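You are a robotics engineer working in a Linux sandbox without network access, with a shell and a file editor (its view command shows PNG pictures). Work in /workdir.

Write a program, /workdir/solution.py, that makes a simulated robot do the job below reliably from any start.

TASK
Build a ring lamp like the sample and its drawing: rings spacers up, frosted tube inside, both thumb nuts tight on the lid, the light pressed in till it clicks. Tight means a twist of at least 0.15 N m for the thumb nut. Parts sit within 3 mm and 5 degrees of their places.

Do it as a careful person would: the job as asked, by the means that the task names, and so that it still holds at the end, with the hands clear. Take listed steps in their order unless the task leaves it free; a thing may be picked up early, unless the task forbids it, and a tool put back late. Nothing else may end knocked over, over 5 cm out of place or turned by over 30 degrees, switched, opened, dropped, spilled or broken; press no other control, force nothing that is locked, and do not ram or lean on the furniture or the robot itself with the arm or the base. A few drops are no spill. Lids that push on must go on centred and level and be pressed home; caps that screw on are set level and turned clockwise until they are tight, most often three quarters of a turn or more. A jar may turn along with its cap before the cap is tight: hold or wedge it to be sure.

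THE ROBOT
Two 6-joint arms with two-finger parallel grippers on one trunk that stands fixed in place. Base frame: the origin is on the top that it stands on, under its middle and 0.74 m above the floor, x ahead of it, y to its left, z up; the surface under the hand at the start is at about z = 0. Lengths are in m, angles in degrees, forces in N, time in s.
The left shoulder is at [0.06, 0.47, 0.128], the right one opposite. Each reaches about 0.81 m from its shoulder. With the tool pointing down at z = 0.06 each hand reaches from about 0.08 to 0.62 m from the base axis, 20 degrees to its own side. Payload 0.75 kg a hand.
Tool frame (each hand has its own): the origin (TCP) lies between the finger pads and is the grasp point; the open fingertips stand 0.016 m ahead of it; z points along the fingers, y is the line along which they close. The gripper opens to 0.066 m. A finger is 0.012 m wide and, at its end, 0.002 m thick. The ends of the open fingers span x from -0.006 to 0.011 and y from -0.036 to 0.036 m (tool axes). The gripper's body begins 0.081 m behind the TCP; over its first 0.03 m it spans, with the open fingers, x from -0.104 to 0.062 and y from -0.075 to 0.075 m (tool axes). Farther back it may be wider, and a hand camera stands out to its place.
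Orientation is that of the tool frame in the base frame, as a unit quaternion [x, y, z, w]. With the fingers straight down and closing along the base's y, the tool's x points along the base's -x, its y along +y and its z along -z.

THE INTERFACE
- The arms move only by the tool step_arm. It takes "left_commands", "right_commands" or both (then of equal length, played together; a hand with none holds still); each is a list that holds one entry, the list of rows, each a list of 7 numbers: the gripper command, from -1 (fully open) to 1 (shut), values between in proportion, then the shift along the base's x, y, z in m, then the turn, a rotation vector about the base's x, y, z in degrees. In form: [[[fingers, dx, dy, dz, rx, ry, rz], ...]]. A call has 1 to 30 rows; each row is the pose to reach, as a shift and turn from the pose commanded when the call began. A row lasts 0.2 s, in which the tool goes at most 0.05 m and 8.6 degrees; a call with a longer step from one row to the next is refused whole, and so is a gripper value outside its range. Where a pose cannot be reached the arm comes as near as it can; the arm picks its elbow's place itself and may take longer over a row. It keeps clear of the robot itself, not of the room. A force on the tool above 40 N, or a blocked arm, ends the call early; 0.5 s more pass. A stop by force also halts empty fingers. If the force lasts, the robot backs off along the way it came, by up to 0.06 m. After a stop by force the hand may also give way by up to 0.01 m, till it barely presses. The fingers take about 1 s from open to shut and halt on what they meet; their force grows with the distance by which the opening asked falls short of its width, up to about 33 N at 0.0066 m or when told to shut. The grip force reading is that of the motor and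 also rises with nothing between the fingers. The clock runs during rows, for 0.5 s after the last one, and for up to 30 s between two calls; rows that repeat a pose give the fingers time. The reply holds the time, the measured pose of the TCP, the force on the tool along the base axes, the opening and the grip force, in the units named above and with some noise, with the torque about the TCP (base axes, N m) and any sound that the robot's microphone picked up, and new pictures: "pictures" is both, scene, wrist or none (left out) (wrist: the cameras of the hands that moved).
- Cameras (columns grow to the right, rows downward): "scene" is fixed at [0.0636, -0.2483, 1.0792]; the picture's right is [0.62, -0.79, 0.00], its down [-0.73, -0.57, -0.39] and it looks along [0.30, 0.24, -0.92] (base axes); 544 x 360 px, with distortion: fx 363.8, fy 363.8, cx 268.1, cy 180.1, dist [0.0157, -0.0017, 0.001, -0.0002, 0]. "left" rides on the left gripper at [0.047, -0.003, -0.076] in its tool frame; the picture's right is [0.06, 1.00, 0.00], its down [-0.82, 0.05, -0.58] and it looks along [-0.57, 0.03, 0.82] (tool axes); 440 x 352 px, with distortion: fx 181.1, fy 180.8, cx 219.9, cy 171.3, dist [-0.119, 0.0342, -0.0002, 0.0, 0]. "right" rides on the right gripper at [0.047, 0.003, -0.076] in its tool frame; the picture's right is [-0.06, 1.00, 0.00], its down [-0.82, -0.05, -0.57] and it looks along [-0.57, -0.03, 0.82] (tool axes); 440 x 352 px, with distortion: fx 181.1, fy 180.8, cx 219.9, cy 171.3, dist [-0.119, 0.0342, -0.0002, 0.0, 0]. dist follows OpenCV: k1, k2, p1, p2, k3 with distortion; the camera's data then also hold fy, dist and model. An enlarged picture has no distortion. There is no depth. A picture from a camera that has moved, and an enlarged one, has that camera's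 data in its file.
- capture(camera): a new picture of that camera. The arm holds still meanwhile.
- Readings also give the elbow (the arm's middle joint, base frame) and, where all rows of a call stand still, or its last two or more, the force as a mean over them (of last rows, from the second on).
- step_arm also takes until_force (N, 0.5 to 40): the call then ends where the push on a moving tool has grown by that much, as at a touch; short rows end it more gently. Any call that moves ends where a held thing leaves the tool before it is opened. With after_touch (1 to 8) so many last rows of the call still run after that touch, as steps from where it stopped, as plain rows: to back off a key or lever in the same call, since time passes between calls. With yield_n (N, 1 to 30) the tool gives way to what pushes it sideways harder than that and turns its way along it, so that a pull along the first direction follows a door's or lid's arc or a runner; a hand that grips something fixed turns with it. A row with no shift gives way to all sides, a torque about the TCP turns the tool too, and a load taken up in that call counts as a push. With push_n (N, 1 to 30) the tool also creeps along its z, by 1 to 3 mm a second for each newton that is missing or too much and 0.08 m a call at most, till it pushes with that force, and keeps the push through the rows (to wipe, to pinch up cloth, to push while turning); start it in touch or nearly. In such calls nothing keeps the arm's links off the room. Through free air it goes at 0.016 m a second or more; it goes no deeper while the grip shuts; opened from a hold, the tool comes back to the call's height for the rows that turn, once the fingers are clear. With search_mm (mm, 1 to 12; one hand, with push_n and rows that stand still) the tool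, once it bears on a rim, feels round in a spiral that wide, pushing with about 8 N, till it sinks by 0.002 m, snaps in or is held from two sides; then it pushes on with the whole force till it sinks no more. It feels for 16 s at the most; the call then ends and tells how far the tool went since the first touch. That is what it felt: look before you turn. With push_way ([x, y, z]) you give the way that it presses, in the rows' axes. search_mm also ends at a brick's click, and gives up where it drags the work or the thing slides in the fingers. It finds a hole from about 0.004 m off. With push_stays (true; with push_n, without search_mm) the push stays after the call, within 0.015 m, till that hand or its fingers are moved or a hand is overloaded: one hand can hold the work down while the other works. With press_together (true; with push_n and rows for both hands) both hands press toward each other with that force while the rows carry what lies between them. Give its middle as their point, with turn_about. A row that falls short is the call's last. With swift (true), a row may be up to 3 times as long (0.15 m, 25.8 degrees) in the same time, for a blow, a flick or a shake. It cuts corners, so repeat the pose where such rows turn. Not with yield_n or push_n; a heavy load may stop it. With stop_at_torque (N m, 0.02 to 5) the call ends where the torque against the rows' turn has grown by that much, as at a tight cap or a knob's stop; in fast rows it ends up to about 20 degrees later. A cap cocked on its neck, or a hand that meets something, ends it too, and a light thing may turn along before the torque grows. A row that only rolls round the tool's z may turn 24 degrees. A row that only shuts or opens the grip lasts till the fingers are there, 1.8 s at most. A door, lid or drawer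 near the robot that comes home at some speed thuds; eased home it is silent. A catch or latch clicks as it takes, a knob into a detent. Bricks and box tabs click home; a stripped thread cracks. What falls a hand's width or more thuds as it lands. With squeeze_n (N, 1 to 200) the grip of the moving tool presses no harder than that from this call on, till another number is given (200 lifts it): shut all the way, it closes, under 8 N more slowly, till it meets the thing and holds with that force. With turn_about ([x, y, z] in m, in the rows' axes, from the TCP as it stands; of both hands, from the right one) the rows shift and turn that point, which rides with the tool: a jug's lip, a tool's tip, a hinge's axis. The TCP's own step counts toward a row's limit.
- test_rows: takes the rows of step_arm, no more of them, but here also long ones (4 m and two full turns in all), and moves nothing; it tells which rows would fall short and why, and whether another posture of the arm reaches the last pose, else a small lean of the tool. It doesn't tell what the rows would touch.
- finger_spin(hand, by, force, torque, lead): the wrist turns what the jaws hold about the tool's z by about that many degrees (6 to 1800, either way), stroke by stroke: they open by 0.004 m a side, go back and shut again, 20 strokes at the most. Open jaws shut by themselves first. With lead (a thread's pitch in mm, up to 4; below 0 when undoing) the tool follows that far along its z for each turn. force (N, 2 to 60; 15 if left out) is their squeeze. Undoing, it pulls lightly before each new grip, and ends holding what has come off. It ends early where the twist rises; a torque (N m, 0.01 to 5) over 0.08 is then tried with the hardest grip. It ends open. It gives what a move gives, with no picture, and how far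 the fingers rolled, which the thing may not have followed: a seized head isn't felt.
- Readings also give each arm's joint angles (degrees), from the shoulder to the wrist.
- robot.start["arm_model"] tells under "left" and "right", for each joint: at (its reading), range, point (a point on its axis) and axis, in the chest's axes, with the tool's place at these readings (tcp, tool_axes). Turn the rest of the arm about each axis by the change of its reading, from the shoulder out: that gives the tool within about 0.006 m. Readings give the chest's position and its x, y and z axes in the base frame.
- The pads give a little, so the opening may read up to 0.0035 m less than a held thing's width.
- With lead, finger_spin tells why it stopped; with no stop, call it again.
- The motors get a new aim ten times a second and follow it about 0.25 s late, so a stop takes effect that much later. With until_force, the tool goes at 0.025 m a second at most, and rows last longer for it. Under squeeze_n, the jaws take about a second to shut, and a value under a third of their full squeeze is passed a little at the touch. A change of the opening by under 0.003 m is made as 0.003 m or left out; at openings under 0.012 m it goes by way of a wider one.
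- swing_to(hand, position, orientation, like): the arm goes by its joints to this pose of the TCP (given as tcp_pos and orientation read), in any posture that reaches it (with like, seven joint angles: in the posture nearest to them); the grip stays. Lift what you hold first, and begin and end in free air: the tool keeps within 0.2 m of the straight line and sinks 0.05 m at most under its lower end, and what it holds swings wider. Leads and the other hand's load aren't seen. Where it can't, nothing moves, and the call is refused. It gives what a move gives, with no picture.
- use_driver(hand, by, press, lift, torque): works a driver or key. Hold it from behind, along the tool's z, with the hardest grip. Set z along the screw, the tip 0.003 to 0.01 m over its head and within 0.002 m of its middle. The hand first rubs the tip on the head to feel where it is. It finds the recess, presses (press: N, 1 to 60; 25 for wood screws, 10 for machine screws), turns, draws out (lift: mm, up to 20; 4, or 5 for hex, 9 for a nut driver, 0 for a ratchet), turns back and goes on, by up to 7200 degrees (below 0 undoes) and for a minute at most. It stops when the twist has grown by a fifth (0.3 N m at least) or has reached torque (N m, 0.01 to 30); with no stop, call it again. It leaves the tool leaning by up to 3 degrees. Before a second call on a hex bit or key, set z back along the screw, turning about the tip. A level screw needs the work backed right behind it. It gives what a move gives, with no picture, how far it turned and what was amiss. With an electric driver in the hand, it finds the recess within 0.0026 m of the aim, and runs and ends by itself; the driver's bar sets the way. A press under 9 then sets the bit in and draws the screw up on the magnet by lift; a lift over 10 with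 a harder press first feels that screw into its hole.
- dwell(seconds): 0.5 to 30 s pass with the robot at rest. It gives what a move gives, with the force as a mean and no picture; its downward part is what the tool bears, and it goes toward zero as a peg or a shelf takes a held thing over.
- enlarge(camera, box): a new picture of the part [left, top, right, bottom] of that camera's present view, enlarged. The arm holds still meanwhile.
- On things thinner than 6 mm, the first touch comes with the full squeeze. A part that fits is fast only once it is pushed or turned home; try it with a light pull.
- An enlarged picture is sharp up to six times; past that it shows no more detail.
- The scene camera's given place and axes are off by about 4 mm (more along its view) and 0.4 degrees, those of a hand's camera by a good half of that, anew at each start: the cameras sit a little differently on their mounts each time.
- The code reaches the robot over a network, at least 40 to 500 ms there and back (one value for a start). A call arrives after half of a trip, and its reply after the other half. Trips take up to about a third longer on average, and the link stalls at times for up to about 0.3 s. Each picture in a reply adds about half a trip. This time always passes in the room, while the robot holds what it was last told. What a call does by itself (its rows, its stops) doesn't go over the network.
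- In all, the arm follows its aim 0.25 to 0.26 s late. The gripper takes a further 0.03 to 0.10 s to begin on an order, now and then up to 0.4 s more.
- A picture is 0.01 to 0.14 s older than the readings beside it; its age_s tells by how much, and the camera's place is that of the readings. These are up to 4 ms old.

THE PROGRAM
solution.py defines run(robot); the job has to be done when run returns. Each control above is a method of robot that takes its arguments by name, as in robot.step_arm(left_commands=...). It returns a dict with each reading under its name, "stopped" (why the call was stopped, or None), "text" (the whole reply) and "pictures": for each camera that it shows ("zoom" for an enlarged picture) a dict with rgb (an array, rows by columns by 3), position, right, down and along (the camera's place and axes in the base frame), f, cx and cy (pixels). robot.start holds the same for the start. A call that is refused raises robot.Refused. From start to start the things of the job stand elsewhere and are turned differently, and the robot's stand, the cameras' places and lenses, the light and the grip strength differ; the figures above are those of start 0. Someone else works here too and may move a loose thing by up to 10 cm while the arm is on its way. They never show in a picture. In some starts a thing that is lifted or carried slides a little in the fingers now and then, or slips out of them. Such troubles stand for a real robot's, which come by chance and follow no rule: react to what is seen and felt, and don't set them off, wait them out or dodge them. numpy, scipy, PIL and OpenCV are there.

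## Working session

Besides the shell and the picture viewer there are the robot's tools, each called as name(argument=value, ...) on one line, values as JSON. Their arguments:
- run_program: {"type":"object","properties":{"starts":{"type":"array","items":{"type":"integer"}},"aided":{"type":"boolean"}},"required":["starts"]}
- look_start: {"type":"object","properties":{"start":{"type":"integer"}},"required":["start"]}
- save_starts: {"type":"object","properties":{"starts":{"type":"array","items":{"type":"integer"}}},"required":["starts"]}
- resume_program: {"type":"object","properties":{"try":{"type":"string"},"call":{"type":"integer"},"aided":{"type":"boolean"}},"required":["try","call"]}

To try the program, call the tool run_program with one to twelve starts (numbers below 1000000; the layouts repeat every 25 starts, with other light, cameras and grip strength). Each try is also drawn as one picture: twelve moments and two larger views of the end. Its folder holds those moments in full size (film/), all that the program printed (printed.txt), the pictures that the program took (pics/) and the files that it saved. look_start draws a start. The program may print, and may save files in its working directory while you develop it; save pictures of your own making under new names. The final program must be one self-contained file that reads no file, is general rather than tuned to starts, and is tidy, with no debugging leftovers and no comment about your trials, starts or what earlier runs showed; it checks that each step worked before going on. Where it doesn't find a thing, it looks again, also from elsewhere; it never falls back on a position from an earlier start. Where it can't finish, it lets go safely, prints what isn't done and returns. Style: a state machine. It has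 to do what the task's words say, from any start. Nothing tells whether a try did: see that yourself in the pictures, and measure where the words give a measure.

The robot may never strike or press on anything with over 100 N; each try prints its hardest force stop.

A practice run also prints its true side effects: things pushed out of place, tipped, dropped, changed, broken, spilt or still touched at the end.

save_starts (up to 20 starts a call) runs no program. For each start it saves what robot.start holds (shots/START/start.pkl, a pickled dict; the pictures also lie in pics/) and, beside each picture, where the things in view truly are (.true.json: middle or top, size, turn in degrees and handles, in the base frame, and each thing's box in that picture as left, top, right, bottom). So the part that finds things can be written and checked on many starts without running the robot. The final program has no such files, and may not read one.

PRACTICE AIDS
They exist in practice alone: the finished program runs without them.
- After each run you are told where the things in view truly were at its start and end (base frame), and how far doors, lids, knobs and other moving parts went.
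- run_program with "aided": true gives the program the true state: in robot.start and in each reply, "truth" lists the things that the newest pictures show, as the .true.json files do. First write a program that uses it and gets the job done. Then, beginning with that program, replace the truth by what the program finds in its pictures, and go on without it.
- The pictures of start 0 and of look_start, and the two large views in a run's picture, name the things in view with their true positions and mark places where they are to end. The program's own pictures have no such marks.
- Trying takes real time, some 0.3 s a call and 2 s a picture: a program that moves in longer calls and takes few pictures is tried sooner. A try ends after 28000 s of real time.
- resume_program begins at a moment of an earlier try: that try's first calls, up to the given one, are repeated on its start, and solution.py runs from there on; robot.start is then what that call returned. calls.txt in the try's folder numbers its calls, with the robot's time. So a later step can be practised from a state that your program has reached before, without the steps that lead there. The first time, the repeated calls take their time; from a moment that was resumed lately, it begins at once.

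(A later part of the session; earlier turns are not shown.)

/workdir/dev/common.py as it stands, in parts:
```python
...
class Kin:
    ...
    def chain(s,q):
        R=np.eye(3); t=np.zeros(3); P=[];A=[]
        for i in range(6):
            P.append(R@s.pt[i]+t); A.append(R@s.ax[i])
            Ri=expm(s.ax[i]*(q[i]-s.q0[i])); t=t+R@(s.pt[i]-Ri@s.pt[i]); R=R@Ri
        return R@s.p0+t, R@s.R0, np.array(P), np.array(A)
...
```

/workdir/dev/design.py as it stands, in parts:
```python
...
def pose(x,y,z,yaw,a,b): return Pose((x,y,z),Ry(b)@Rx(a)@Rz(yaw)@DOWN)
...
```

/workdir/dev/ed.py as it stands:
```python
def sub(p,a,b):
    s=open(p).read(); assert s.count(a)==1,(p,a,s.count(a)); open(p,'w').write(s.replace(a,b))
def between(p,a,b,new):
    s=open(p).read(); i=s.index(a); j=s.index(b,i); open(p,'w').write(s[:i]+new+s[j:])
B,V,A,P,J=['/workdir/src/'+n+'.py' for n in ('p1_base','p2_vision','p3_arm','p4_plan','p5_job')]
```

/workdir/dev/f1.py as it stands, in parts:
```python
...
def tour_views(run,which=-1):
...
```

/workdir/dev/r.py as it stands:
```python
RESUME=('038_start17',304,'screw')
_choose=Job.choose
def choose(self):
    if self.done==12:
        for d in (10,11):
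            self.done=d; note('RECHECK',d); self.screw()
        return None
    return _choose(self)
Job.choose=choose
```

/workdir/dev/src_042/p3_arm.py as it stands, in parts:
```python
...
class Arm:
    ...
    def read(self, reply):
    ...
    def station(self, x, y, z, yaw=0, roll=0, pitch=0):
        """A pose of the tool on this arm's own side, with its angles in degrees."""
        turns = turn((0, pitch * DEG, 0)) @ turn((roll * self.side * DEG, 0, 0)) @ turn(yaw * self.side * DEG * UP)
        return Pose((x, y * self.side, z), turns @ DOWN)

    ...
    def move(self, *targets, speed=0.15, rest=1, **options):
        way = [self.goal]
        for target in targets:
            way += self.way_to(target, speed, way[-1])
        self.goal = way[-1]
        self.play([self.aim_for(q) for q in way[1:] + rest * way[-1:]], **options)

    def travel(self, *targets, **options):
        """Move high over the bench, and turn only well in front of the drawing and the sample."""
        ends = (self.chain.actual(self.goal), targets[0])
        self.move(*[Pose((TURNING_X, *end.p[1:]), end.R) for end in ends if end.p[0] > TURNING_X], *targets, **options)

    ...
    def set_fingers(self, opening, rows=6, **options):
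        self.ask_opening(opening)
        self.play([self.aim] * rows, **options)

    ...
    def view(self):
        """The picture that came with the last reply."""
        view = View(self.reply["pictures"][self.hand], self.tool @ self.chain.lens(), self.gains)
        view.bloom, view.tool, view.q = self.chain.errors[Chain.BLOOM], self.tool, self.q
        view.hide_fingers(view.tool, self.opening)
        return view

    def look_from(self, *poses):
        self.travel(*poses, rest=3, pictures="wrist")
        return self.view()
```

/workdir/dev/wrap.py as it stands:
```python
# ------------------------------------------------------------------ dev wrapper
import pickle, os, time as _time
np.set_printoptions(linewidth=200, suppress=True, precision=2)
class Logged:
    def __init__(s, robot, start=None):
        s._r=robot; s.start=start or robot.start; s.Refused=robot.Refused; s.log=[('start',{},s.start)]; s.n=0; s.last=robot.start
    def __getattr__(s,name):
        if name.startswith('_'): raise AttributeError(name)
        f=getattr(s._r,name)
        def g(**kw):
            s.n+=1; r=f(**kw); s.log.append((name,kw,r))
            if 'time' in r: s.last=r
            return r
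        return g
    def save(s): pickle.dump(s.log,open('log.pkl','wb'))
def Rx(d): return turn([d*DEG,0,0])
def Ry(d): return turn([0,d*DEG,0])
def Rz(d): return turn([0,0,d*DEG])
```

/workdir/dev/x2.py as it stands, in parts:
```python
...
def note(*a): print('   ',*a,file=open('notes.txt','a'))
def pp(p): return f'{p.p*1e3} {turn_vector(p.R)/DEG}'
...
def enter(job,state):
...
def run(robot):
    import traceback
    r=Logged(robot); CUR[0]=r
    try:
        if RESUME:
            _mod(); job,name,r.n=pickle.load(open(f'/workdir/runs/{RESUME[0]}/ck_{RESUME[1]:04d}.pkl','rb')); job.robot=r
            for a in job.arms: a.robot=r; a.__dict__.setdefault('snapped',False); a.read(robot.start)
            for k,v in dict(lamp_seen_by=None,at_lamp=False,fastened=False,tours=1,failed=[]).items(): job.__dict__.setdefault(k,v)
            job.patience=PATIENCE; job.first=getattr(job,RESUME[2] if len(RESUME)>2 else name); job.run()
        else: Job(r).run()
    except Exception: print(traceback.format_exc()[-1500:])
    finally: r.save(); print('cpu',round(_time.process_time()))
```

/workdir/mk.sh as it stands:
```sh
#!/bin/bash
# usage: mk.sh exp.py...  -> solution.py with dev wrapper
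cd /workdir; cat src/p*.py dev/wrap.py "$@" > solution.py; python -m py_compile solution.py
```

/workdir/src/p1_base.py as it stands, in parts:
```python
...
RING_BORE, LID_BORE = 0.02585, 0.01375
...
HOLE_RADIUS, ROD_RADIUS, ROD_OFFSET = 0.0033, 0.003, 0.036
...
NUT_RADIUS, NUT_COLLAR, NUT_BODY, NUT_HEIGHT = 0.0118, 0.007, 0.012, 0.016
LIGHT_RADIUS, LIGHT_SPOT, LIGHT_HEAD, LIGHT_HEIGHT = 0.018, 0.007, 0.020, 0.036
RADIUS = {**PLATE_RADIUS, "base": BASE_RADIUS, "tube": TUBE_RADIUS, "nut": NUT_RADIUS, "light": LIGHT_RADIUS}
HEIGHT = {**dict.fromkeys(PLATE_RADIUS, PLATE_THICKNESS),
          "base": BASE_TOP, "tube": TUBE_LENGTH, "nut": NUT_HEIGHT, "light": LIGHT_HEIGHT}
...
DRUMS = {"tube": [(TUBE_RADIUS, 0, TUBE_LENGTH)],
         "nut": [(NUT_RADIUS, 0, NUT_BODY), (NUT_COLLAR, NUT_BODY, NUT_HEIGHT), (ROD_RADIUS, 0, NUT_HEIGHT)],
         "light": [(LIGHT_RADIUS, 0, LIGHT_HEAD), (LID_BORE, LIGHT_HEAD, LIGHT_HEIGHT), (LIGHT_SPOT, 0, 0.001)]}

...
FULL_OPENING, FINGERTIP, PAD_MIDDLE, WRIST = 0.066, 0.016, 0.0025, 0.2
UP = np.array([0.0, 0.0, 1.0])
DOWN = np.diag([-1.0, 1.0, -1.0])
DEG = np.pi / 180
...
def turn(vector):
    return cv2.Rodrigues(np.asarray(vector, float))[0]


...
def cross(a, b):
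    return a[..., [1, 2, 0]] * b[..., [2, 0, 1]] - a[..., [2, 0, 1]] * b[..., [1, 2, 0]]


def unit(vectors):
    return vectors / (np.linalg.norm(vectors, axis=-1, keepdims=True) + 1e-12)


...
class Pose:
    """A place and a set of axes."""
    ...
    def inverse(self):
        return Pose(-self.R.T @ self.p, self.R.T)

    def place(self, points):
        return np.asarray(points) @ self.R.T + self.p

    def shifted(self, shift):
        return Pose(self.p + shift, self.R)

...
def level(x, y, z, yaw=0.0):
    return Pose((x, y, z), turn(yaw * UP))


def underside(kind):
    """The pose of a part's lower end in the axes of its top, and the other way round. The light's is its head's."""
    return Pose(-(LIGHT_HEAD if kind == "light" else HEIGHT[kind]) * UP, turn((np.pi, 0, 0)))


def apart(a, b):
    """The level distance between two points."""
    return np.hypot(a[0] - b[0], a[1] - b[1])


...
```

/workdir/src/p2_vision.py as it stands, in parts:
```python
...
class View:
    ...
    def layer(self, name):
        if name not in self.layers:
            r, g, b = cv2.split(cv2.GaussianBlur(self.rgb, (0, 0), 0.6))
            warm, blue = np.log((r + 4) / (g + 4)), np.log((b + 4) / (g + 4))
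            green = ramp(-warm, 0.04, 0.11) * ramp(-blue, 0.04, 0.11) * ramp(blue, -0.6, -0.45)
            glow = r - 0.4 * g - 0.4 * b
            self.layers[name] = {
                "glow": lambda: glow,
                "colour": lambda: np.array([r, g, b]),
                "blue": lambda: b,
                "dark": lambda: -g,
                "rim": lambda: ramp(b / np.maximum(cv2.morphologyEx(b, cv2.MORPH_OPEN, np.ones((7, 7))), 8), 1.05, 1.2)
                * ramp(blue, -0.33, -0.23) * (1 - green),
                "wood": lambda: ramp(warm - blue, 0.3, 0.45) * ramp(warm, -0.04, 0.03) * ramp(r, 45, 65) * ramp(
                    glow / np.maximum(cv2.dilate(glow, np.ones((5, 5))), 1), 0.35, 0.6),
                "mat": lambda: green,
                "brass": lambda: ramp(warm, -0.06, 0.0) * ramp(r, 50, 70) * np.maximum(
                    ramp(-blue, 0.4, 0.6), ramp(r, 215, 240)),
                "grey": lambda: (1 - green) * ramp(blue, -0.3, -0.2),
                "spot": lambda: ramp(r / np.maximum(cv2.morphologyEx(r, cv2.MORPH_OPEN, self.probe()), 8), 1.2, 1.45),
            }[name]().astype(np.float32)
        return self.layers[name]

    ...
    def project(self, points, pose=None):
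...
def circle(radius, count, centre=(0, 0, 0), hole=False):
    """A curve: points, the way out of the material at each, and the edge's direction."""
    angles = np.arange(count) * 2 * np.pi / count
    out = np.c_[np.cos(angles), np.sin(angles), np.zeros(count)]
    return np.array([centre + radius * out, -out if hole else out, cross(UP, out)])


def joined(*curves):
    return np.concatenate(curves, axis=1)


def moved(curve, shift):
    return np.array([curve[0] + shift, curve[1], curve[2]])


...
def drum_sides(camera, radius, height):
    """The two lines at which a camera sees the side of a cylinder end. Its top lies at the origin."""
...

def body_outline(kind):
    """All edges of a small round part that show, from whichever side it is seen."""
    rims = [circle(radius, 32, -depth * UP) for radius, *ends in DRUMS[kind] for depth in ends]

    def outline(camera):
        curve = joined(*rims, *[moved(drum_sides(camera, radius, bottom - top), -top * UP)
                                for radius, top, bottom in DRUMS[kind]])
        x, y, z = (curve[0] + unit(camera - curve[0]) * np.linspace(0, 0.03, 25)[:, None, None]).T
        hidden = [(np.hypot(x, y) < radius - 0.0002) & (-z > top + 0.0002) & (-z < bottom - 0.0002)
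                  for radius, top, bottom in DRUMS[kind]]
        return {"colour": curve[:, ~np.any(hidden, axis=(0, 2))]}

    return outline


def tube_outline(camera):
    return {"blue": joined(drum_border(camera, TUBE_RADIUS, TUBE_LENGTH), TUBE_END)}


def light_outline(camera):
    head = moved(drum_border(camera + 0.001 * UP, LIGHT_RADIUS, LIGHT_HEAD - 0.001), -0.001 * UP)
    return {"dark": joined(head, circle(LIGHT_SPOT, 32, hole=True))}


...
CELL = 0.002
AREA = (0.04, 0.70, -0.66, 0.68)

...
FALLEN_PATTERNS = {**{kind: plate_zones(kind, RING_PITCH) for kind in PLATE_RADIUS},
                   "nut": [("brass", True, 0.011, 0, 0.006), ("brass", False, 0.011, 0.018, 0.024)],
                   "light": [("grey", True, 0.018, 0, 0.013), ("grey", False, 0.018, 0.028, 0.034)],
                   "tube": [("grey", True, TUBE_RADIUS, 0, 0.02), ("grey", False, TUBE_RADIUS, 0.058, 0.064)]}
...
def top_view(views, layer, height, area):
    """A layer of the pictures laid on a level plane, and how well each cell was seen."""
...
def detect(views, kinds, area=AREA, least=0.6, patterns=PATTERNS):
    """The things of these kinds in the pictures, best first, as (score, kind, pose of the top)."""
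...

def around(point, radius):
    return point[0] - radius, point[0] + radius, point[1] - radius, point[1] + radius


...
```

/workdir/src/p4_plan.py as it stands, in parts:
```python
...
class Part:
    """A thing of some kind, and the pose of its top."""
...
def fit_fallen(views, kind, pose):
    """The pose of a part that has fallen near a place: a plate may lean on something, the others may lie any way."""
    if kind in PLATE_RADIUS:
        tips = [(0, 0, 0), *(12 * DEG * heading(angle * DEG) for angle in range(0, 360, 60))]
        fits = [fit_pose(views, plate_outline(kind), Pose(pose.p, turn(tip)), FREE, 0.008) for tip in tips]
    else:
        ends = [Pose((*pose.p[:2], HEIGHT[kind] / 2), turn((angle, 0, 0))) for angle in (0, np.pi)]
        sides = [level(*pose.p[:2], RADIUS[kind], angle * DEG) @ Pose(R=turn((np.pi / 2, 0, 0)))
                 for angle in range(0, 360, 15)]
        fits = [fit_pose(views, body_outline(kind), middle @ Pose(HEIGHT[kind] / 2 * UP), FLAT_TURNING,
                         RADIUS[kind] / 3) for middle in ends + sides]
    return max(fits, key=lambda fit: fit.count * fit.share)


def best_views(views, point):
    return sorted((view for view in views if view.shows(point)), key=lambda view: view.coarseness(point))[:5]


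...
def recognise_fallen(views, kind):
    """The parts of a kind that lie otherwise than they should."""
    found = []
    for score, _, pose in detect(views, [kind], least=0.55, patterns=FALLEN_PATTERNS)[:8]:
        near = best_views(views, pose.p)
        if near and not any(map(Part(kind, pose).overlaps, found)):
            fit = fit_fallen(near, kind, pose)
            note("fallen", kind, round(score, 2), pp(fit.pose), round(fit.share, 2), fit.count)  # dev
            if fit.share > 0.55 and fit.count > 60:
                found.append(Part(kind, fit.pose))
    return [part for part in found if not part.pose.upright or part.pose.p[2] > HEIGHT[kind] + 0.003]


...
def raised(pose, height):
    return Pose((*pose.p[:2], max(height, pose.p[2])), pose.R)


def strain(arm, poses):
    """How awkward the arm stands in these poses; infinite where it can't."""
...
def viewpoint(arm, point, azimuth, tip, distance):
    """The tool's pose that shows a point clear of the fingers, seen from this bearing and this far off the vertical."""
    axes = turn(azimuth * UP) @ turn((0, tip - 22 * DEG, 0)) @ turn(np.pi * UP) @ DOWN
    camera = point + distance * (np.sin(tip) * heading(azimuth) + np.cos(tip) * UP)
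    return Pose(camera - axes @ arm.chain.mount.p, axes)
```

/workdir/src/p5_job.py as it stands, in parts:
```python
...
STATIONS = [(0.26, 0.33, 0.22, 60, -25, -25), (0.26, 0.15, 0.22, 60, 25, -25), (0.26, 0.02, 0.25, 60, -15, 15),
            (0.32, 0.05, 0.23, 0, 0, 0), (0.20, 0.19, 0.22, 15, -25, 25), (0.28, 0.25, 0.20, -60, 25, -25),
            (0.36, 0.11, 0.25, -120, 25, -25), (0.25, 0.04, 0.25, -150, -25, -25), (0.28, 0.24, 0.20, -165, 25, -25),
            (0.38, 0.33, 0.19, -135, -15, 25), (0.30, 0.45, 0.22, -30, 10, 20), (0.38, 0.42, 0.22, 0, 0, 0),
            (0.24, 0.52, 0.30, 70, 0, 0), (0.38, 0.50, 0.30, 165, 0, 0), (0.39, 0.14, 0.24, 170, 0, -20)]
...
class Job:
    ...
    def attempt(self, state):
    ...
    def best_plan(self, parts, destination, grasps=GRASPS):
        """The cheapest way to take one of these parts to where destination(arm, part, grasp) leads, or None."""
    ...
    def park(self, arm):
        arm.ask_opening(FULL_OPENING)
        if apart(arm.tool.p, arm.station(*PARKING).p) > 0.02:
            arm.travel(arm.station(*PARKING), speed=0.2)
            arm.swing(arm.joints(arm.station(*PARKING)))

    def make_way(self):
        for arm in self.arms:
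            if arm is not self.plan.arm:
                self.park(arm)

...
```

```bash
cd /workdir && cat dev/lib.py; timeout 560 python dev/f1.py 037_start8 037_start15 040_start17 042_start24 2>&1 | cut -c1-170
```

```text
import glob,sys,pickle,time
exec(''.join(open(f).read() for f in sorted(glob.glob('/workdir/src/p*.py')))+open('/workdir/dev/wrap.py').read()+open('/workdir/dev/x2.py').read())
def load(run): return pickle.load(open(f'/workdir/runs/{run}/log.pkl','rb'))
def reading(r,h): return Pose(r[h+'_tcp_pos'],Rotation.from_quat(r[h+'_orientation']).as_matrix())
def qof(c,r,h): return c.solve(reading(r,h),np.array(r[h+'_joint angles'])[JOINTS]*DEG,c.nominal,False)[0]
def ck(run,n):
    _mod(); j=pickle.load(open(f'/workdir/runs/{run}/ck_{n:04d}.pkl','rb'))[0]
    for a in j.arms: a.snapped=False
    return j
def overlay(name,view,items,k=2):
    im=cv2.resize(np.clip(view.rgb,0,255).astype(np.uint8)[...,::-1],None,fx=k,fy=k,interpolation=cv2.INTER_CUBIC).copy()
    im[cv2.resize(view.clear,None,fx=k,fy=k)<0.5,0]=110
    for o,p in items:
        o=o(p.inverse().place(view.pose.p)) if callable(o) else o
        o=joined(*o.values()) if isinstance(o,dict) else o
        for u in view.project(p.place(o[0])): cv2.circle(im,tuple(np.clip((u+0.5)*k*16-8,-1e6,1e6).astype(int).tolist()),12,(0,0,255),-1,cv2.LINE_AA,4)
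    cv2.imwrite(f'/workdir/out/{name}.png',im)
== 037_start8 30 8
  truth frosted tube [0.419, -0.441, 0.024] 90
    fallen lid 0.96 [234.44 474.93   8.47] [-0.14 -0.02  0.01] 0.83 479
    fallen lid 0.58 [ 672.97 -207.36   17.56] [-5.99  0.33 -0.02] 0.13 46
    fallen lid 0.58 [687.9  -99.35  10.13] [  9.75 -21.74   2.02] 0.15 55
    fallen lid 0.58 [207.76 676.45   4.18] [ 4.7  -6.74  0.07] 0.05 22
    fallen lid 0.57 [ 610.91 -161.44   17.03] [-3.3   9.27 -0.19] 0.14 82
    fallen light 0.94 [ 321.83 -178.82   36.  ] [-0.   -0.    0.37] 0.83 345
    fallen light 0.85 [ 55.78 -23.28  18.  ] [87.78 23.37 23.37] 0.16 85
    fallen light 0.83 [ 548.66 -213.9    18.  ] [ 46.83 -96.26 -96.26] 0.37 189
    fallen light 0.82 [566.88 -91.38  18.  ] [89.71  8.52  8.52] 0.32 149
    fallen light 0.73 [ 664.81 -590.68   18.  ] [  26.65 -112.44 -112.44] 0.45 28
    fallen light 0.68 [ 575.19 -159.01   18.  ] [64.86 75.77 75.77] 0.34 187
    fallen light 0.67 [ 547.51 -599.56   18.  ] [75.47 58.62 58.62] 0.24 27
    fallen light 0.67 [386.29 635.37  18.  ] [69.89 68.33 68.33] 0.17 93
    fallen nut 0.99 [191.37  61.3   16.  ] [ 0.    0.   -0.31] 0.77 329
    fallen nut 0.91 [235.91 -45.08  11.8 ] [ 76.73 -56.13 -56.13] 0.45 316
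    fallen nut 0.87 [558.24  30.72  11.8 ] [89.03 15.45 15.45] 0.39 240
    fallen nut 0.82 [595.05  34.03  11.8 ] [89.98 -2.14 -2.14] 0.42 205
    fallen nut 0.81 [556.64 350.69  11.8 ] [ 20.77 116.25 116.25] 0.36 246
    fallen nut 0.79 [  46.52 -601.14   11.8 ] [89.9   4.98  4.98] 0.47 127
    fallen nut 0.72 [673.76 -87.28  11.8 ] [ 24.92 113.59 113.59] 0.33 178
    fallen nut 0.71 [614.6  347.54  11.8 ] [  0.71 126.96 126.96] 0.27 164
    fallen tube 0.87 [ 406.65 -466.74   23.9 ] [ 88.57 -18.79 -18.79] 0.53 282
    fallen tube 0.87 [ 430.94 -412.6    23.9 ] [ 24.2  114.07 114.07] 0.61 317
    fallen tube 0.86 [ 564.45 -153.76   23.9 ] [89.98  2.05  2.05] 0.26 109
    fallen tube 0.85 [ 43.61 648.4   23.9 ] [ 69.06 -69.63 -69.63] 0.3 64
    fallen tube 0.84 [ 552.41 -209.28  110.  ] [-0.    0.    0.09] 0.25 114
    fallen tube 0.8 [ 318.32 -184.46  110.  ] [-0.   -0.   -1.66] 0.13 65
    fallen tube 0.76 [311.89 646.27  23.9 ] [69.3  69.25 69.25] 0.21 101
    fallen tube 0.76 [48.75 55.47 23.9 ] [  0.14 127.22 127.22] 0.17 88
  FOUND tube [ 408.61 -462.86   23.9 ] [ 0.41  0.91 -0.  ]
26
== 037_start15 30 8
  truth frosted tube [0.386, -0.417, 0.024] 90
    fallen lid 0.98 [288.12 463.35   9.13] [0.1  0.1  0.01] 0.94 557
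    fallen lid 0.56 [ 661.27 -103.19   21.63] [  7.62 -11.54   0.1 ] 0.12 54
    fallen lid 0.56 [213.3  671.96   8.95] [11.76 -0.15 -0.01] 0.07 24
    fallen light 0.94 [160.09 138.85  36.  ] [ 0.   -0.    0.49] 0.76 375
    fallen light 0.83 [ 553.77 -214.33   18.  ] [  10.65 -122.06 -122.06] 0.31 167
    fallen light 0.82 [557.79 -67.2   18.  ] [   1.53 -126.58 -126.58] 0.31 163
    fallen light 0.8 [64.37 -2.03 18.  ] [81.25 45.91 45.91] 0.18 103
    fallen light 0.71 [ 558.96 -173.22    0.  ] [-180.      0.14   -0.  ] 0.33 166
    fallen light 0.67 [ 382.81 -470.22   18.  ] [81.32 45.73 45.73] 0.21 114
    fallen light 0.67 [ 583.92 -603.77   18.  ] [74.44 60.55 60.55] 0.23 26
    fallen light 0.67 [110.62 639.58  18.  ] [ 65.34 -75.09 -75.09] 0.24 76
    fallen nut 0.98 [238.32 -31.33  16.  ] [-0.   0.  -0.2] 0.88 325
    fallen nut 0.97 [232.4   42.57  16.  ] [0.   0.   0.55] 0.8 230
    fallen nut 0.84 [563.94  42.69  11.8 ] [  0.56 127.02 127.02] 0.33 213
    fallen nut 0.81 [563.16 344.16  11.8 ] [ 29.47 110.48 110.48] 0.46 314
    fallen nut 0.79 [  42.63 -604.09   11.8 ] [89.93 -4.27 -4.27] 0.5 135
    fallen nut 0.76 [  70.2  -603.77   11.8 ] [89.97  2.84  2.84] 0.53 144
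    fallen nut 0.73 [ 181.29 -604.9    11.8 ] [89.97  2.81  2.81] 0.36 196
    fallen nut 0.71 [  95.78 -604.48   11.8 ] [89.99  1.6   1.6 ] 0.51 137
    fallen tube 0.88 [145.65 643.1   23.9 ] [69.27 69.3  69.3 ] 0.35 79
    fallen tube 0.88 [49.96 54.7  23.9 ] [   0.14 -127.22 -127.22] 0.21 109
    fallen tube 0.87 [ 396.41 -400.71   23.9 ] [ 28.05 111.47 111.47] 0.55 279
    fallen tube 0.87 [ 418.45 -359.75   23.9 ] [ 28.05 111.48 111.48] 0.63 354
    fallen tube 0.81 [153.04 136.03 110.  ] [ 0.   -0.   -0.63] 0.14 71
    fallen tube 0.79 [ 551.82 -211.    110.  ] [ 0.   -0.   -0.25] 0.23 102
    fallen tube 0.77 [576.37 -95.79  23.9 ] [ 19.   117.33 117.33] 0.26 108
  FOUND tube [ 370.37 -449.15   23.9 ] [0.47 0.88 0.  ]
  FOUND tube [ 392.41 -408.2    23.9 ] [ 0.47  0.88 -0.  ]
25
== 040_start17 30 10
  truth thumb nut [0.438, 0.206, 0.011] 90
    fallen light 0.96 [ 160.09 -198.71   36.  ] [0.   0.   0.26] 0.67 356
    fallen light 0.89 [ 56.4  -13.51  18.  ] [83.24 40.48 40.48] 0.15 82
    fallen light 0.83 [ 557.86 -237.2    18.  ] [89.95  3.59  3.59] 0.32 146
    fallen light 0.8 [551.93 -59.82  18.  ] [   2.88 -125.95 -125.95] 0.28 143
    fallen light 0.73 [ 642.2  -587.62   18.  ] [  36.3  -105.37 -105.37] 0.31 20
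    fallen light 0.71 [ 574.7  -153.07   18.  ] [75.05 59.41 59.41] 0.27 141
    fallen light 0.71 [ 542.28 -598.6    18.  ] [ 76.21 -57.18 -57.18] 0.21 25
    fallen light 0.7 [ 574.16 -169.35   18.  ] [59.01 83.29 83.29] 0.29 144
    fallen nut 0.9 [562.87 134.65  16.  ] [ 0.   -0.    0.05] 0.69 302
    fallen nut 0.87 [549.55  36.74  11.8 ] [ 86.66 -28.63 -28.63] 0.37 203
    fallen nut 0.86 [427.83 210.29  11.8 ] [ 61.7  -79.95 -79.95] 0.44 250
    fallen nut 0.82 [549.66 336.68  11.8 ] [ 88.6 -18.6 -18.6] 0.42 241
    fallen nut 0.71 [ 622.12 -167.55   11.8 ] [89.69 -8.81 -8.81] 0.23 145
    fallen nut 0.71 [ 648.24 -179.06   11.8 ] [ 14.6 119.9 119.9] 0.2 134
    fallen nut 0.7 [ 617.23 -198.11   11.8 ] [ 24.08 114.15 114.15] 0.2 138
    fallen nut 0.69 [630.82 250.75  11.8 ] [86.51 29.23 29.23] 0.14 95
18
== 042_start24 30 5
    fallen large 0.97 [ 483.39 -139.13   14.09] [ 0.16 -0.2   0.  ] 0.83 437
    fallen large 0.58 [ 668.92 -114.45   14.62] [17.24 -4.   -0.45] 0.11 36
    fallen large 0.56 [ 664.62 -189.67   23.68] [ 2.95 -7.16 -0.12] 0.1 30
  FOUND large [ 483.4  -139.11    9.59] [-0. -0.  1.]
    fallen lid 0.97 [335.57 512.79   8.77] [ 0.01 -0.2  -0.01] 0.81 423
    fallen lid 0.6 [ 675.51 -203.33   13.47] [-6.88 14.52 -0.15] 0.11 38
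    fallen lid 0.58 [ 683.74 -102.47   15.49] [ 5.85 -8.68  0.07] 0.14 49
    fallen lid 0.57 [ 614.39 -149.75   14.27] [ 3.82 11.3   0.25] 0.12 69
    fallen lid 0.57 [196.39 673.93   6.97] [ 4.53 12.55  0.22] 0.04 16
    fallen lid 0.55 [163.85 -73.97   9.18] [-9.53 18.07 -0.12] 0.2 116
    fallen lid 0.55 [148.76 -89.92  14.6 ] [ 15.89 -16.6    0.51] 0.22 117
    fallen light 0.84 [160.17 237.75  36.  ] [ 0.    0.   -0.63] 0.64 274
    fallen light 0.84 [63.53 -4.67 18.  ] [82.05 43.81 43.81] 0.19 102
    fallen light 0.84 [555.71 -58.11  18.  ] [  11.61 -121.55 -121.55] 0.34 185
    fallen light 0.83 [ 547.88 -212.6    18.  ] [ 45.28 -97.7  -97.7 ] 0.35 194
    fallen light 0.79 [514.55 640.7   18.  ] [  37.01 -104.81 -104.81] 0.22 27
    fallen light 0.71 [546.74 -90.85  18.  ] [  35.03 -106.36 -106.36] 0.36 188
    fallen light 0.71 [ 559.22 -187.88   18.  ] [90.    0.81  0.81] 0.34 193
    fallen light 0.7 [ 438.97 -437.98   18.  ] [67.83 71.49 71.49] 0.22 120
    fallen medium 0.93 [ 427.77 -329.39    8.95] [-0.01 -0.11  0.  ] 0.84 450
    fallen medium 0.58 [ 673.47 -107.56   10.2 ] [-0.82 -3.45  0.02] 0.1 31
    fallen medium 0.58 [ 685.91 -196.63   12.06] [-7.01 12.65 -0.03] 0.1 36
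    fallen medium 0.55 [ 561.12 -141.42   14.96] [1.05 0.92 0.  ] 0.13 70
    fallen nut 0.99 [200.76  39.18  16.  ] [ 0.    0.   -0.02] 0.84 313
    fallen nut 0.92 [286.11  73.48  11.8 ] [64.11 76.78 76.78] 0.41 282
    fallen nut 0.8 [563.41 348.52  11.8 ] [ 25.66 113.11 113.11] 0.35 246
    fallen nut 0.78 [568.31  47.7   11.8 ] [ 35.4  106.07 106.07] 0.36 231
    fallen nut 0.77 [ 172.75 -108.98   11.8 ] [53.37 89.68 89.68] 0.31 169
    fallen nut 0.77 [184.17 -70.09  11.8 ] [ 75.07 -59.38 -59.38] 0.4 257
    fallen nut 0.75 [148.68 -48.22  11.8 ] [89.81  6.83  6.83] 0.39 251
    fallen nut 0.72 [118.32 -85.18  -0.  ] [-180.      0.01    0.  ] 0.34 241
    fallen small 0.96 [154.33 -78.55   8.83] [0.04 0.04 0.  ] 0.81 420
    fallen small 0.57 [ 682.36 -102.61   18.75] [ 11.51 -14.59   0.25] 0.13 43
    fallen small 0.55 [ 684.05 -207.22   15.14] [-13.94   1.37  -0.15] 0.11 37
    fallen tube 0.88 [ 36.52 645.73  23.9 ] [ 69.84 -68.41 -68.41] 0.23 66
    fallen tube 0.86 [ 485.32 -490.82   23.9 ] [ 88.02 -22.1  -22.1 ] 0.16 84
    fallen tube 0.84 [ 441.82 -436.14  110.  ] [ -0.    -0.   -14.39] 0.71 402
    fallen tube 0.83 [572.74 -57.17  23.9 ] [ 19.2  117.21 117.21] 0.23 129
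    fallen tube 0.83 [ 554.3  -209.88  110.  ] [ 0.   -0.   -2.41] 0.24 108
    fallen tube 0.8 [517.26 645.8   23.9 ] [69.6  68.78 68.78] 0.21 46
    fallen tube 0.79 [48.99 55.7  23.9 ] [  0.14 127.21 127.21] 0.23 125
    fallen tube 0.76 [106.06 226.11  23.9 ] [ 75.2  -59.13 -59.13] 0.12 53
33
```

```bash
cd /workdir && cat > dev/f2.py <<'E'
import sys; B=sys.argv[1:]; sys.argv=['x']; exec(open('/workdir/dev/f1.py').read())
def crop(view,items,p,k=6,h=0.045):
    u=view.project([p])[0]; r=int(h*view.focal[0]/np.linalg.norm(view.pose.p-p)); k=240/(2*r)
    M=np.array([[k,0,120-k*u[0]],[0,k,120-k*u[1]]])
    im=cv2.warpAffine(np.clip(view.rgb,0,255).astype(np.uint8)[...,::-1],M,(240,240),flags=cv2.INTER_CUBIC).copy(); raw=im.copy()
    for o,pp_ in items:
        o=o(pp_.inverse().place(view.pose.p)) if callable(o) else o
        for w in view.project(pp_.place(joined(*o.values())[0])): cv2.circle(im,tuple(((w*k+M[:,2])*16).astype(int).tolist()),14,(0,0,255),-1,cv2.LINE_AA,4)
    return np.vstack([raw,im])
if B:
  rows=[]
  for run,kind,x,y in (('040_start17','nut',.438,.206),('037_start8','tube',.419,-.441)):
    j,views,truth=tour_views(run)
    print([t for t in truth if t['tilt']>80][:1])
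    p=np.array([x,y,RADIUS[kind]]); near=best_views(views,p); fit=fit_fallen(near,kind,Pose(p)); print(pp(fit.pose),Part(kind,fit.pose).middle,fit.pose.R[:,2],fit.share,fit.count)
    rows.append(np.hstack([crop(v,[(body_outline(kind),fit.pose)],p,h=0.03 if kind=='nut' else 0.08) for v in near]))
  cv2.imwrite('out/f2.png',np.vstack(rows))
E
python dev/f2.py 1
```

```text
[{'name': 'thumb nut', 'centre': [0.438, 0.206, 0.011], 'size': [0.024, 0.024, 0.016], 'yaw': 75.0, 'tilt': 90, 'foot_top_z': [-0.005, 0.027]}]
[429.13 209.89  11.8 ] [ 62.31 -79.16 -79.16] [0.44 0.21 0.01] [-0.97  0.23  0.  ] 0.45087719298245615 257
[{'name': 'frosted tube', 'centre': [0.419, -0.441, 0.024], 'size': [0.048, 0.048, 0.11], 'yaw': -24.0, 'tilt': 90, 'foot_top_z': [-0.004, 0.052]}]
[ 441.08 -389.5    23.9 ] [ 24.23 114.05 114.05] [ 0.42 -0.44  0.02] [0.41 0.91 0.  ] 0.9289617486338798 510
```

View /workdir/out/f2.png

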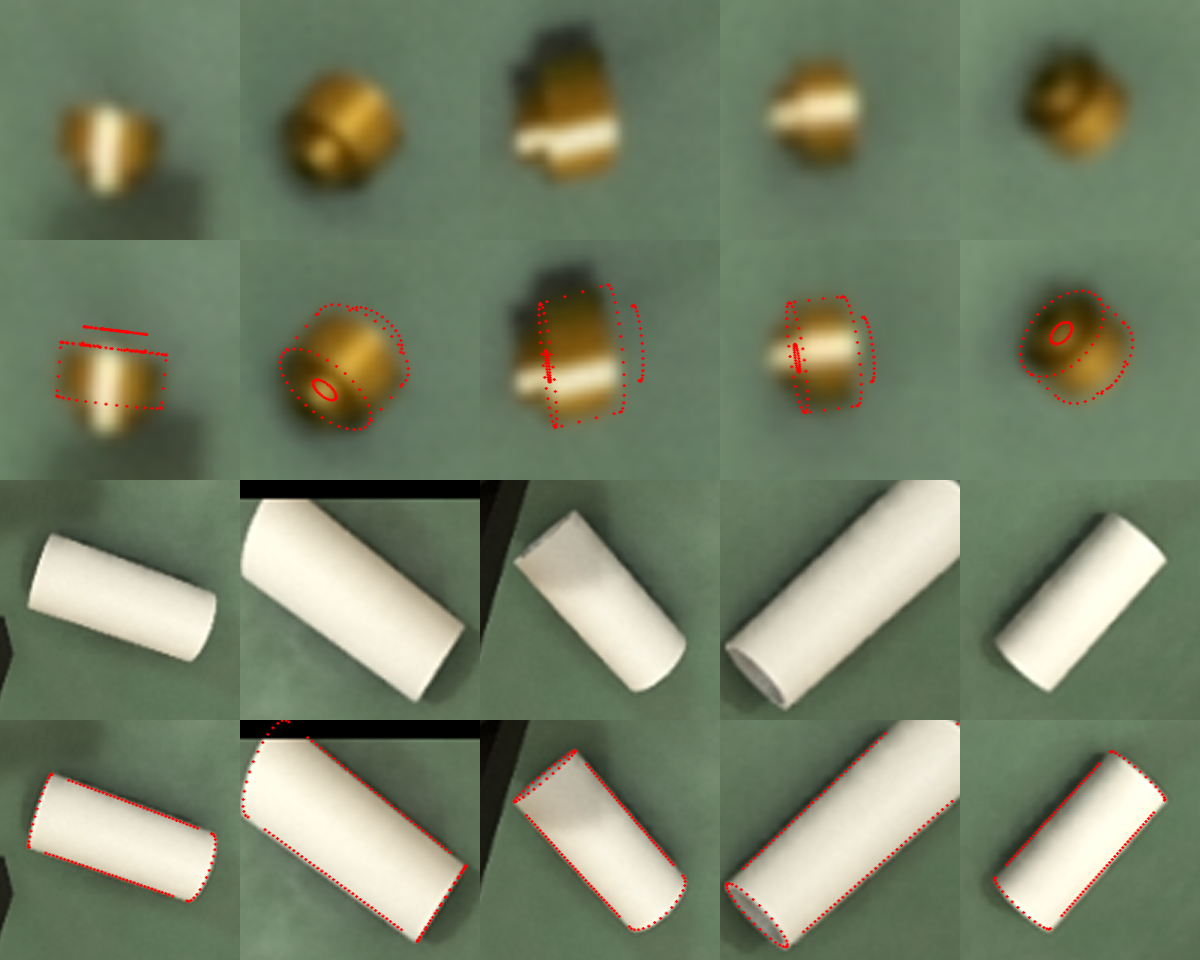

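```bash
cd /workdir && cat > /tmp/e.py <<'E'
exec(open('/workdir/dev/ed.py').read())
between(V,'def body_outline(kind):','def tube_outline(camera):','''def body_outline(kind):
    """The silhouette of a small round part, from whichever side it is seen."""
    rims = [circle(radius, 32, -depth * UP) for radius, *ends in DRUMS[kind] for depth in ends]
    steps = np.linspace(-1, 1, 41)[:, None, None] * RADIUS[kind]

    def covered(points, ways):
        x, y, z = (points + ways * steps).T
        return np.any([(np.hypot(x, y) < radius) & (-z > top) & (-z < bottom) for radius, top, bottom in DRUMS[kind]],
                      axis=(0, 2))

    def outline(camera):
        curve = joined(*rims, *[moved(drum_sides(camera, radius, bottom - top), -top * UP)
                                for radius, top, bottom in DRUMS[kind]])
        ways = unit(camera - curve[0])
        across = 0.0005 * unit(cross(ways, curve[2]))
        inward, outward = covered(curve[0] - across, ways), covered(curve[0] + across, ways)
        curve[1] = unit(across) * np.where(outward, -1, 1)[:, None]
        return {"solid" if kind == "nut" else "colour": curve[:, inward != outward]}

    return outline


''')
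sub(V,'''"nut": [(NUT_RADIUS''' if 0 else '''                "mat": lambda: green,
''','''                "mat": lambda: green,
                "solid": lambda: 100 * (1 - green),
''')
sub(B,'''         "nut": [(NUT_RADIUS, 0, NUT_BODY), (NUT_COLLAR, NUT_BODY, NUT_HEIGHT), (ROD_RADIUS, 0, NUT_HEIGHT)],
         "light": [(LIGHT_RADIUS, 0, LIGHT_HEAD), (LID_BORE, LIGHT_HEAD, LIGHT_HEIGHT), (LIGHT_SPOT, 0, 0.001)]}''',
'''         "nut": [(NUT_RADIUS, 0, NUT_BODY), (NUT_COLLAR, NUT_BODY, NUT_HEIGHT)],
         "light": [(LIGHT_RADIUS, 0, LIGHT_HEAD), (LID_BORE, LIGHT_HEAD, LIGHT_HEIGHT)]}''')
sub(V,'''def around(point, radius):''','''def blob_middle(views, kind, point):
    """The middle of the patch of a fallen part's colour that lies near a point."""
    layer, _, height, _, _ = FALLEN_PATTERNS[kind][0]
    for _ in range(4):
        area = around(point, np.hypot(RADIUS[kind], HEIGHT[kind] / 2))
        point = area[::2] + CELL * np.array(ndimage.center_of_mass(top_view(views, layer, height, area)[0] ** 2 + 1e-6))
    return point


def around(point, radius):''')
sub(V,'AREA = (0.04, 0.70, -0.66, 0.68)','AREA, NEAR_AREA = (0.04, 0.70, -0.66, 0.68), (0.06, 0.56, -0.6, 0.6)')
sub(P,'''        ends = [Pose((*pose.p[:2], HEIGHT[kind] / 2), turn((angle, 0, 0))) for angle in (0, np.pi)]
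        sides = [level(*pose.p[:2], RADIUS[kind], angle * DEG) @ Pose(R=turn((np.pi / 2, 0, 0)))
                 for angle in range(0, 360, 15)]
''','''        x, y = blob_middle(views, kind, pose.p)
        ends = [Pose((x, y, HEIGHT[kind] / 2), turn((angle, 0, 0))) for angle in (0, np.pi)]
        sides = [level(x, y, RADIUS[kind], angle * DEG) @ Pose(R=turn((np.pi / 2, 0, 0)))
                 for angle in range(0, 360, 20)]
''')
sub(P,'return max(fits, key=lambda fit: fit.count * fit.share)','return max(fits, key=lambda fit: fit.share * (fit.count > 30))')
sub(P,'detect(views, [kind], least=0.55, patterns=FALLEN_PATTERNS)[:8]','detect(views, [kind], NEAR_AREA, 0.55, FALLEN_PATTERNS)[:8]')
E
python /tmp/e.py && python dev/f2.py 1 && timeout 500 python dev/f1.py 037_start8 037_start15 040_start17 042_start24 2>&1 | cut -c1-170 | awk '!/fallen/ || $(NF-1)>0.33'
```

```text
[{'name': 'thumb nut', 'centre': [0.438, 0.206, 0.011], 'size': [0.024, 0.024, 0.016], 'yaw': 75.0, 'tilt': 90, 'foot_top_z': [-0.005, 0.027]}]
[434.18 208.76  16.  ] [ 0.  -0.  -0.2] [0.43 0.21 0.01] [-0. -0.  1.] 0.7510917030567685 172
[{'name': 'frosted tube', 'centre': [0.419, -0.441, 0.024], 'size': [0.048, 0.048, 0.11], 'yaw': -24.0, 'tilt': 90, 'foot_top_z': [-0.004, 0.052]}]
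[ 441.2  -389.46   23.9 ] [ 24.23 114.05 114.05] [ 0.42 -0.44  0.02] [ 0.41  0.91 -0.  ] 0.947069943289225 501
== 037_start8 30 8
  truth frosted tube [0.419, -0.441, 0.024] 90
    fallen lid 0.96 [234.44 474.93   8.47] [-0.14 -0.02  0.01] 0.83 479
    fallen light 0.94 [ 321.6  -178.47   36.  ] [-0.    0.   -0.23] 0.83 186
    fallen light 0.72 [556.96 -88.01  18.  ] [  18.43 -117.68 -117.68] 0.36 82
    fallen nut 0.99 [190.62  61.47  16.  ] [ 0.   -0.    0.35] 0.58 128
    fallen nut 0.91 [238.74 -44.69   0.  ] [-180.    -0.3    0. ] 0.44 108
    fallen nut 0.87 [561.15  44.51  11.8 ] [46.43 96.64 96.64] 0.49 122
    fallen nut 0.85 [557.66 342.35  16.  ] [ 0.   -0.   -0.01] 0.47 110
    fallen tube 0.87 [ 441.05 -389.36   23.9 ] [ 24.2  114.07 114.07] 0.94 470
    fallen tube 0.76 [ 564.71 -230.35   23.9 ] [90.    0.13  0.13] 0.45 213
    fallen tube 0.75 [565.46 -89.02  23.9 ] [  0.   127.28 127.28] 0.49 246
    fallen tube 0.75 [565.79 -71.42  23.9 ] [  0.47 127.07 127.07] 0.49 192
  FOUND tube [ 418.72 -439.62   23.9 ] [ 0.41  0.91 -0.  ]
18
== 037_start15 30 8
  truth frosted tube [0.386, -0.417, 0.024] 90
    fallen lid 0.98 [288.12 463.35   9.13] [0.1  0.1  0.01] 0.94 557
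    fallen light 0.94 [160.66 138.68  36.  ] [ 0.    0.   -0.01] 0.69 189
    fallen nut 0.98 [237.27 -30.88  16.  ] [ 0. -0.  0.] 0.52 96
    fallen nut 0.97 [231.55  43.19  16.  ] [0.   0.   0.19] 0.55 90
    fallen nut 0.66 [566.03 340.75  11.8 ] [ 22.01 115.48 115.48] 0.35 125
    fallen tube 0.87 [ 411.56 -372.51   23.9 ] [ 28.05 111.48 111.48] 0.93 471
    fallen tube 0.86 [ 411.48 -372.69   23.9 ] [ 28.04 111.48 111.48] 0.92 472
    fallen tube 0.71 [ 560.97 -132.8    23.9 ] [   1.28 -126.7  -126.7 ] 0.36 144
  FOUND tube [ 385.52 -420.96   23.9 ] [ 0.47  0.88 -0.  ]
  FOUND tube [ 385.46 -421.14   23.9 ] [0.47 0.88 0.  ]
20
== 040_start17 30 10
  truth thumb nut [0.438, 0.206, 0.011] 90
    fallen light 0.96 [ 160.84 -198.67   36.  ] [-0.    0.    0.11] 0.6 176
    fallen nut 0.86 [434.18 208.76  16.  ] [ 0.  -0.  -0.2] 0.75 172
10
== 042_start24 30 5
    fallen large 0.97 [ 483.39 -139.13   14.09] [ 0.16 -0.2   0.  ] 0.83 437
  FOUND large [ 483.4  -139.11    9.59] [-0. -0.  1.]
    fallen lid 0.97 [335.57 512.79   8.77] [ 0.01 -0.2  -0.01] 0.81 423
    fallen light 0.84 [ 569.37 -227.64   18.  ] [86.95 27.36 27.36] 0.38 117
    fallen light 0.84 [160.96 237.51  36.  ] [ 0.  0. -0.] 0.66 160
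    fallen light 0.75 [ 562.71 -120.58   18.  ] [88.82 17.05 17.05] 0.42 123
    fallen light 0.74 [ 546.49 -188.88   18.  ] [ 86.25 -30.28 -30.28] 0.35 107
    fallen light 0.7 [ 446.22 -424.74   18.  ] [ 26.19 112.75 112.75] 0.34 121
    fallen medium 0.93 [ 427.77 -329.39    8.95] [-0.01 -0.11  0.  ] 0.84 450
    fallen nut 0.99 [199.8   37.38  16.  ] [ 0.   -0.    0.07] 0.49 91
    fallen nut 0.92 [272.42  71.92   0.  ] [-179.92    5.46    0.  ] 0.5 123
    fallen nut 0.78 [558.88 342.3   16.  ] [ 0. -0.  0.] 0.36 78
    fallen nut 0.77 [564.71  39.84  11.8 ] [73.71 61.89 61.89] 0.34 83
    fallen small 0.96 [154.33 -78.55   8.83] [0.04 0.04 0.  ] 0.81 420
26
```

View /workdir/out/f2.png

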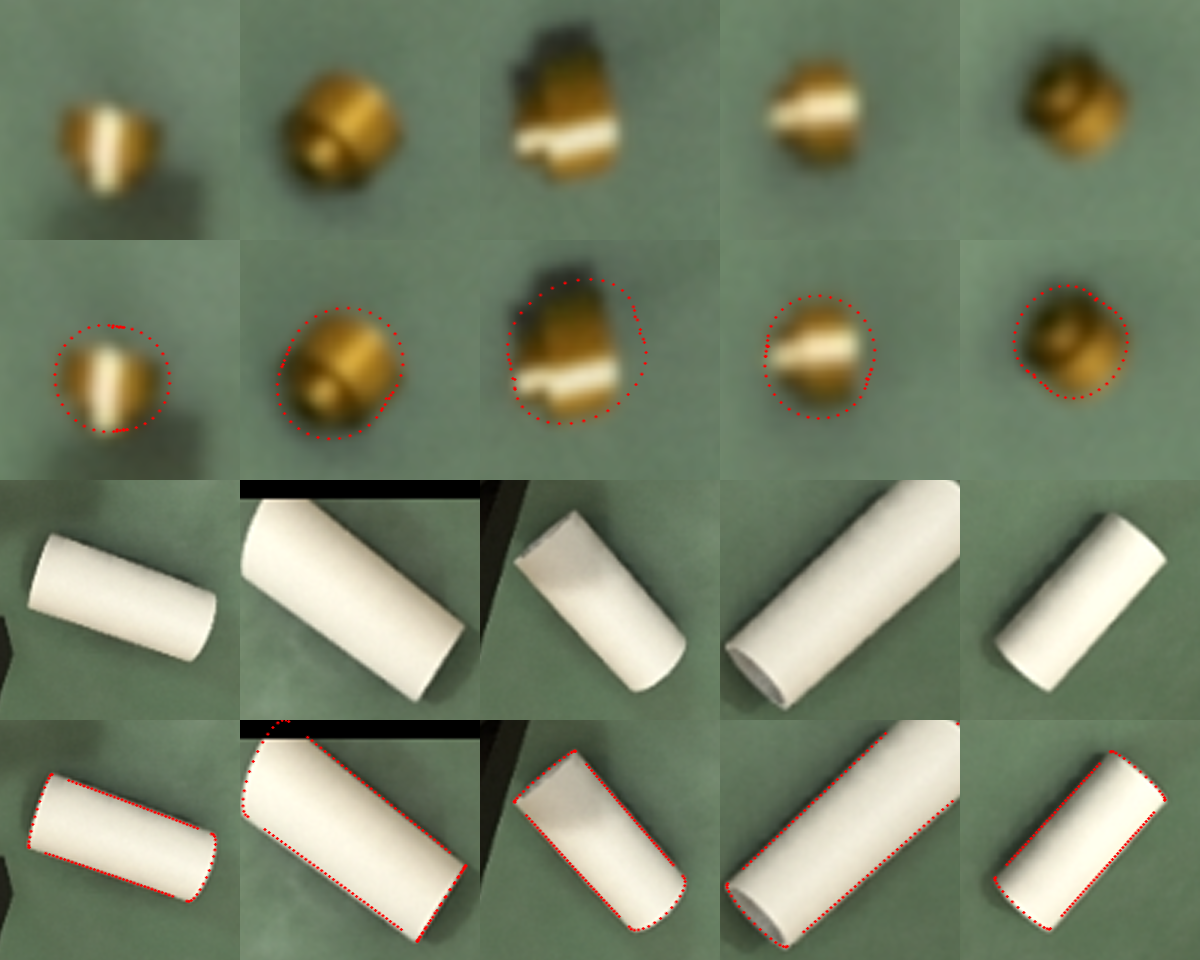

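```bash
cd /workdir && cat > dev/drop.py <<'E'
def truth_of(job,names):
    return [t for t in job.robot.last.get('truth',[]) if any(n in t['name'] for n in names)]
class Exp(Job):
    def go(self,state):
        while state and state.__name__ not in('choose','search'): state=self.attempt(state)
        return state.__name__
    def move_part(self,part):
        plan=self.best_plan([part],self.to_free_spot) or self.best_plan([part],self.to_other_hand,GRASPS_FROM_BELOW)
        if not plan: note('NO PLAN',part.kind,pp(part.pose)); return
        self.plan=plan; note('plan',plan.arm.hand,part.kind,pp(part.pose),'|',pp(plan.grasp.tool),plan.grasp.from_below,plan.cost)
        self.make_way(); return self.go(self.pick)
    def flip(self,kind):
        global shows_spacers
        part=min((p for p in self.loose if p.kind==kind),key=lambda p:abs(p.pose.p[0]-0.3))
        part.pose=part.pose@underside(kind); real=shows_spacers; shows_spacers=lambda v,p:False
        r=self.move_part(part); shows_spacers=real; note('flip1',r)
        if r!='choose': return
        part=self.loose[-1]; part.pose=part.pose.shifted(0.005*UP)
        for _ in range(2):
            if part in self.loose: note('flip2',self.move_part(part))
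    def drop(self,part,tip):
        plan=self.best_plan([part],self.to_free_spot)
        if not plan: return
        self.plan=plan; self.make_way()
        if self.attempt(self.pick).__name__!='shift': return
        arm=plan.arm; spot=plan.target.pose.p; b=np.arctan2(*(spot-arm.chain.shoulder)[1::-1])
        for t in range(tip,30,-10):
            pose=Pose((*spot[:2],0.12),turn(b*UP)@turn((0,-t*DEG,0))@DOWN)
            if strain(arm,[pose,raised(pose,0.25)])<np.inf: break
        note('drop',part.kind,t,spot); arm.travel(raised(pose,0.25),pose); arm.set_fingers(FULL_OPENING); self.held=None
        arm.move(raised(pose,0.25)); self.loose.append(Part(part.kind,plan.target.pose)); self.park(arm)
    def run(self):
        self.attempt(self.survey)
        try: self.flip('large')
        except Exception:
            import traceback; note(traceback.format_exc()[-900:]); self.attempt(self.recover)
        for part,tip in zip([p for k in('tube','light','nut') for p in self.loose if p.kind==k],(50,80,60,90)):
            try: self.drop(part,tip)
            except (Setback,self.robot.Refused) as e: note('X',e); self.attempt(self.recover)
        enter(self,self.choose); enter(self,self.search); seen={}
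        for arm in self.arms:
            for st in STATIONS:
                arm.look_from(arm.station(*st))
                for t in truth_of(self,('nut','light')):
                    if t['centre'][2]<0.05: seen[t['name'],round(t['centre'][0],2),round(t['centre'][1],2)]=t
            self.park(arm)
        enter(self,self.choose)
        for t in seen.values():
            p=np.array(t['centre']); arm=min(self.arms,key=lambda a:apart(a.chain.shoulder,p)); bearing=np.arctan2(*(arm.chain.shoulder-p)[1::-1])
            for swing in (-70,0,70):
                pose=viewpoint(arm,p,bearing+swing*DEG,30*DEG,0.2 if apart(p,self.lamp.p)>0.2 else 0.3)
                if strain(arm,[pose])<np.inf and pose.p[0]<0.45:
                    arm.travel(raised(pose,0.2)); arm.look_from(pose); note('close',self.robot.n,arm.hand,t); arm.move(raised(pose,0.2))
            self.park(arm)
        enter(self,self.choose)
Job=Exp
E
cp dev/r.py dev/r_old.py; sed -i 's/^        else: Job(r).run()/        else: Job(r).run()/' dev/x2.py; ./mk.sh dev/x2.py dev/drop.py
```

```text
(no output)
```

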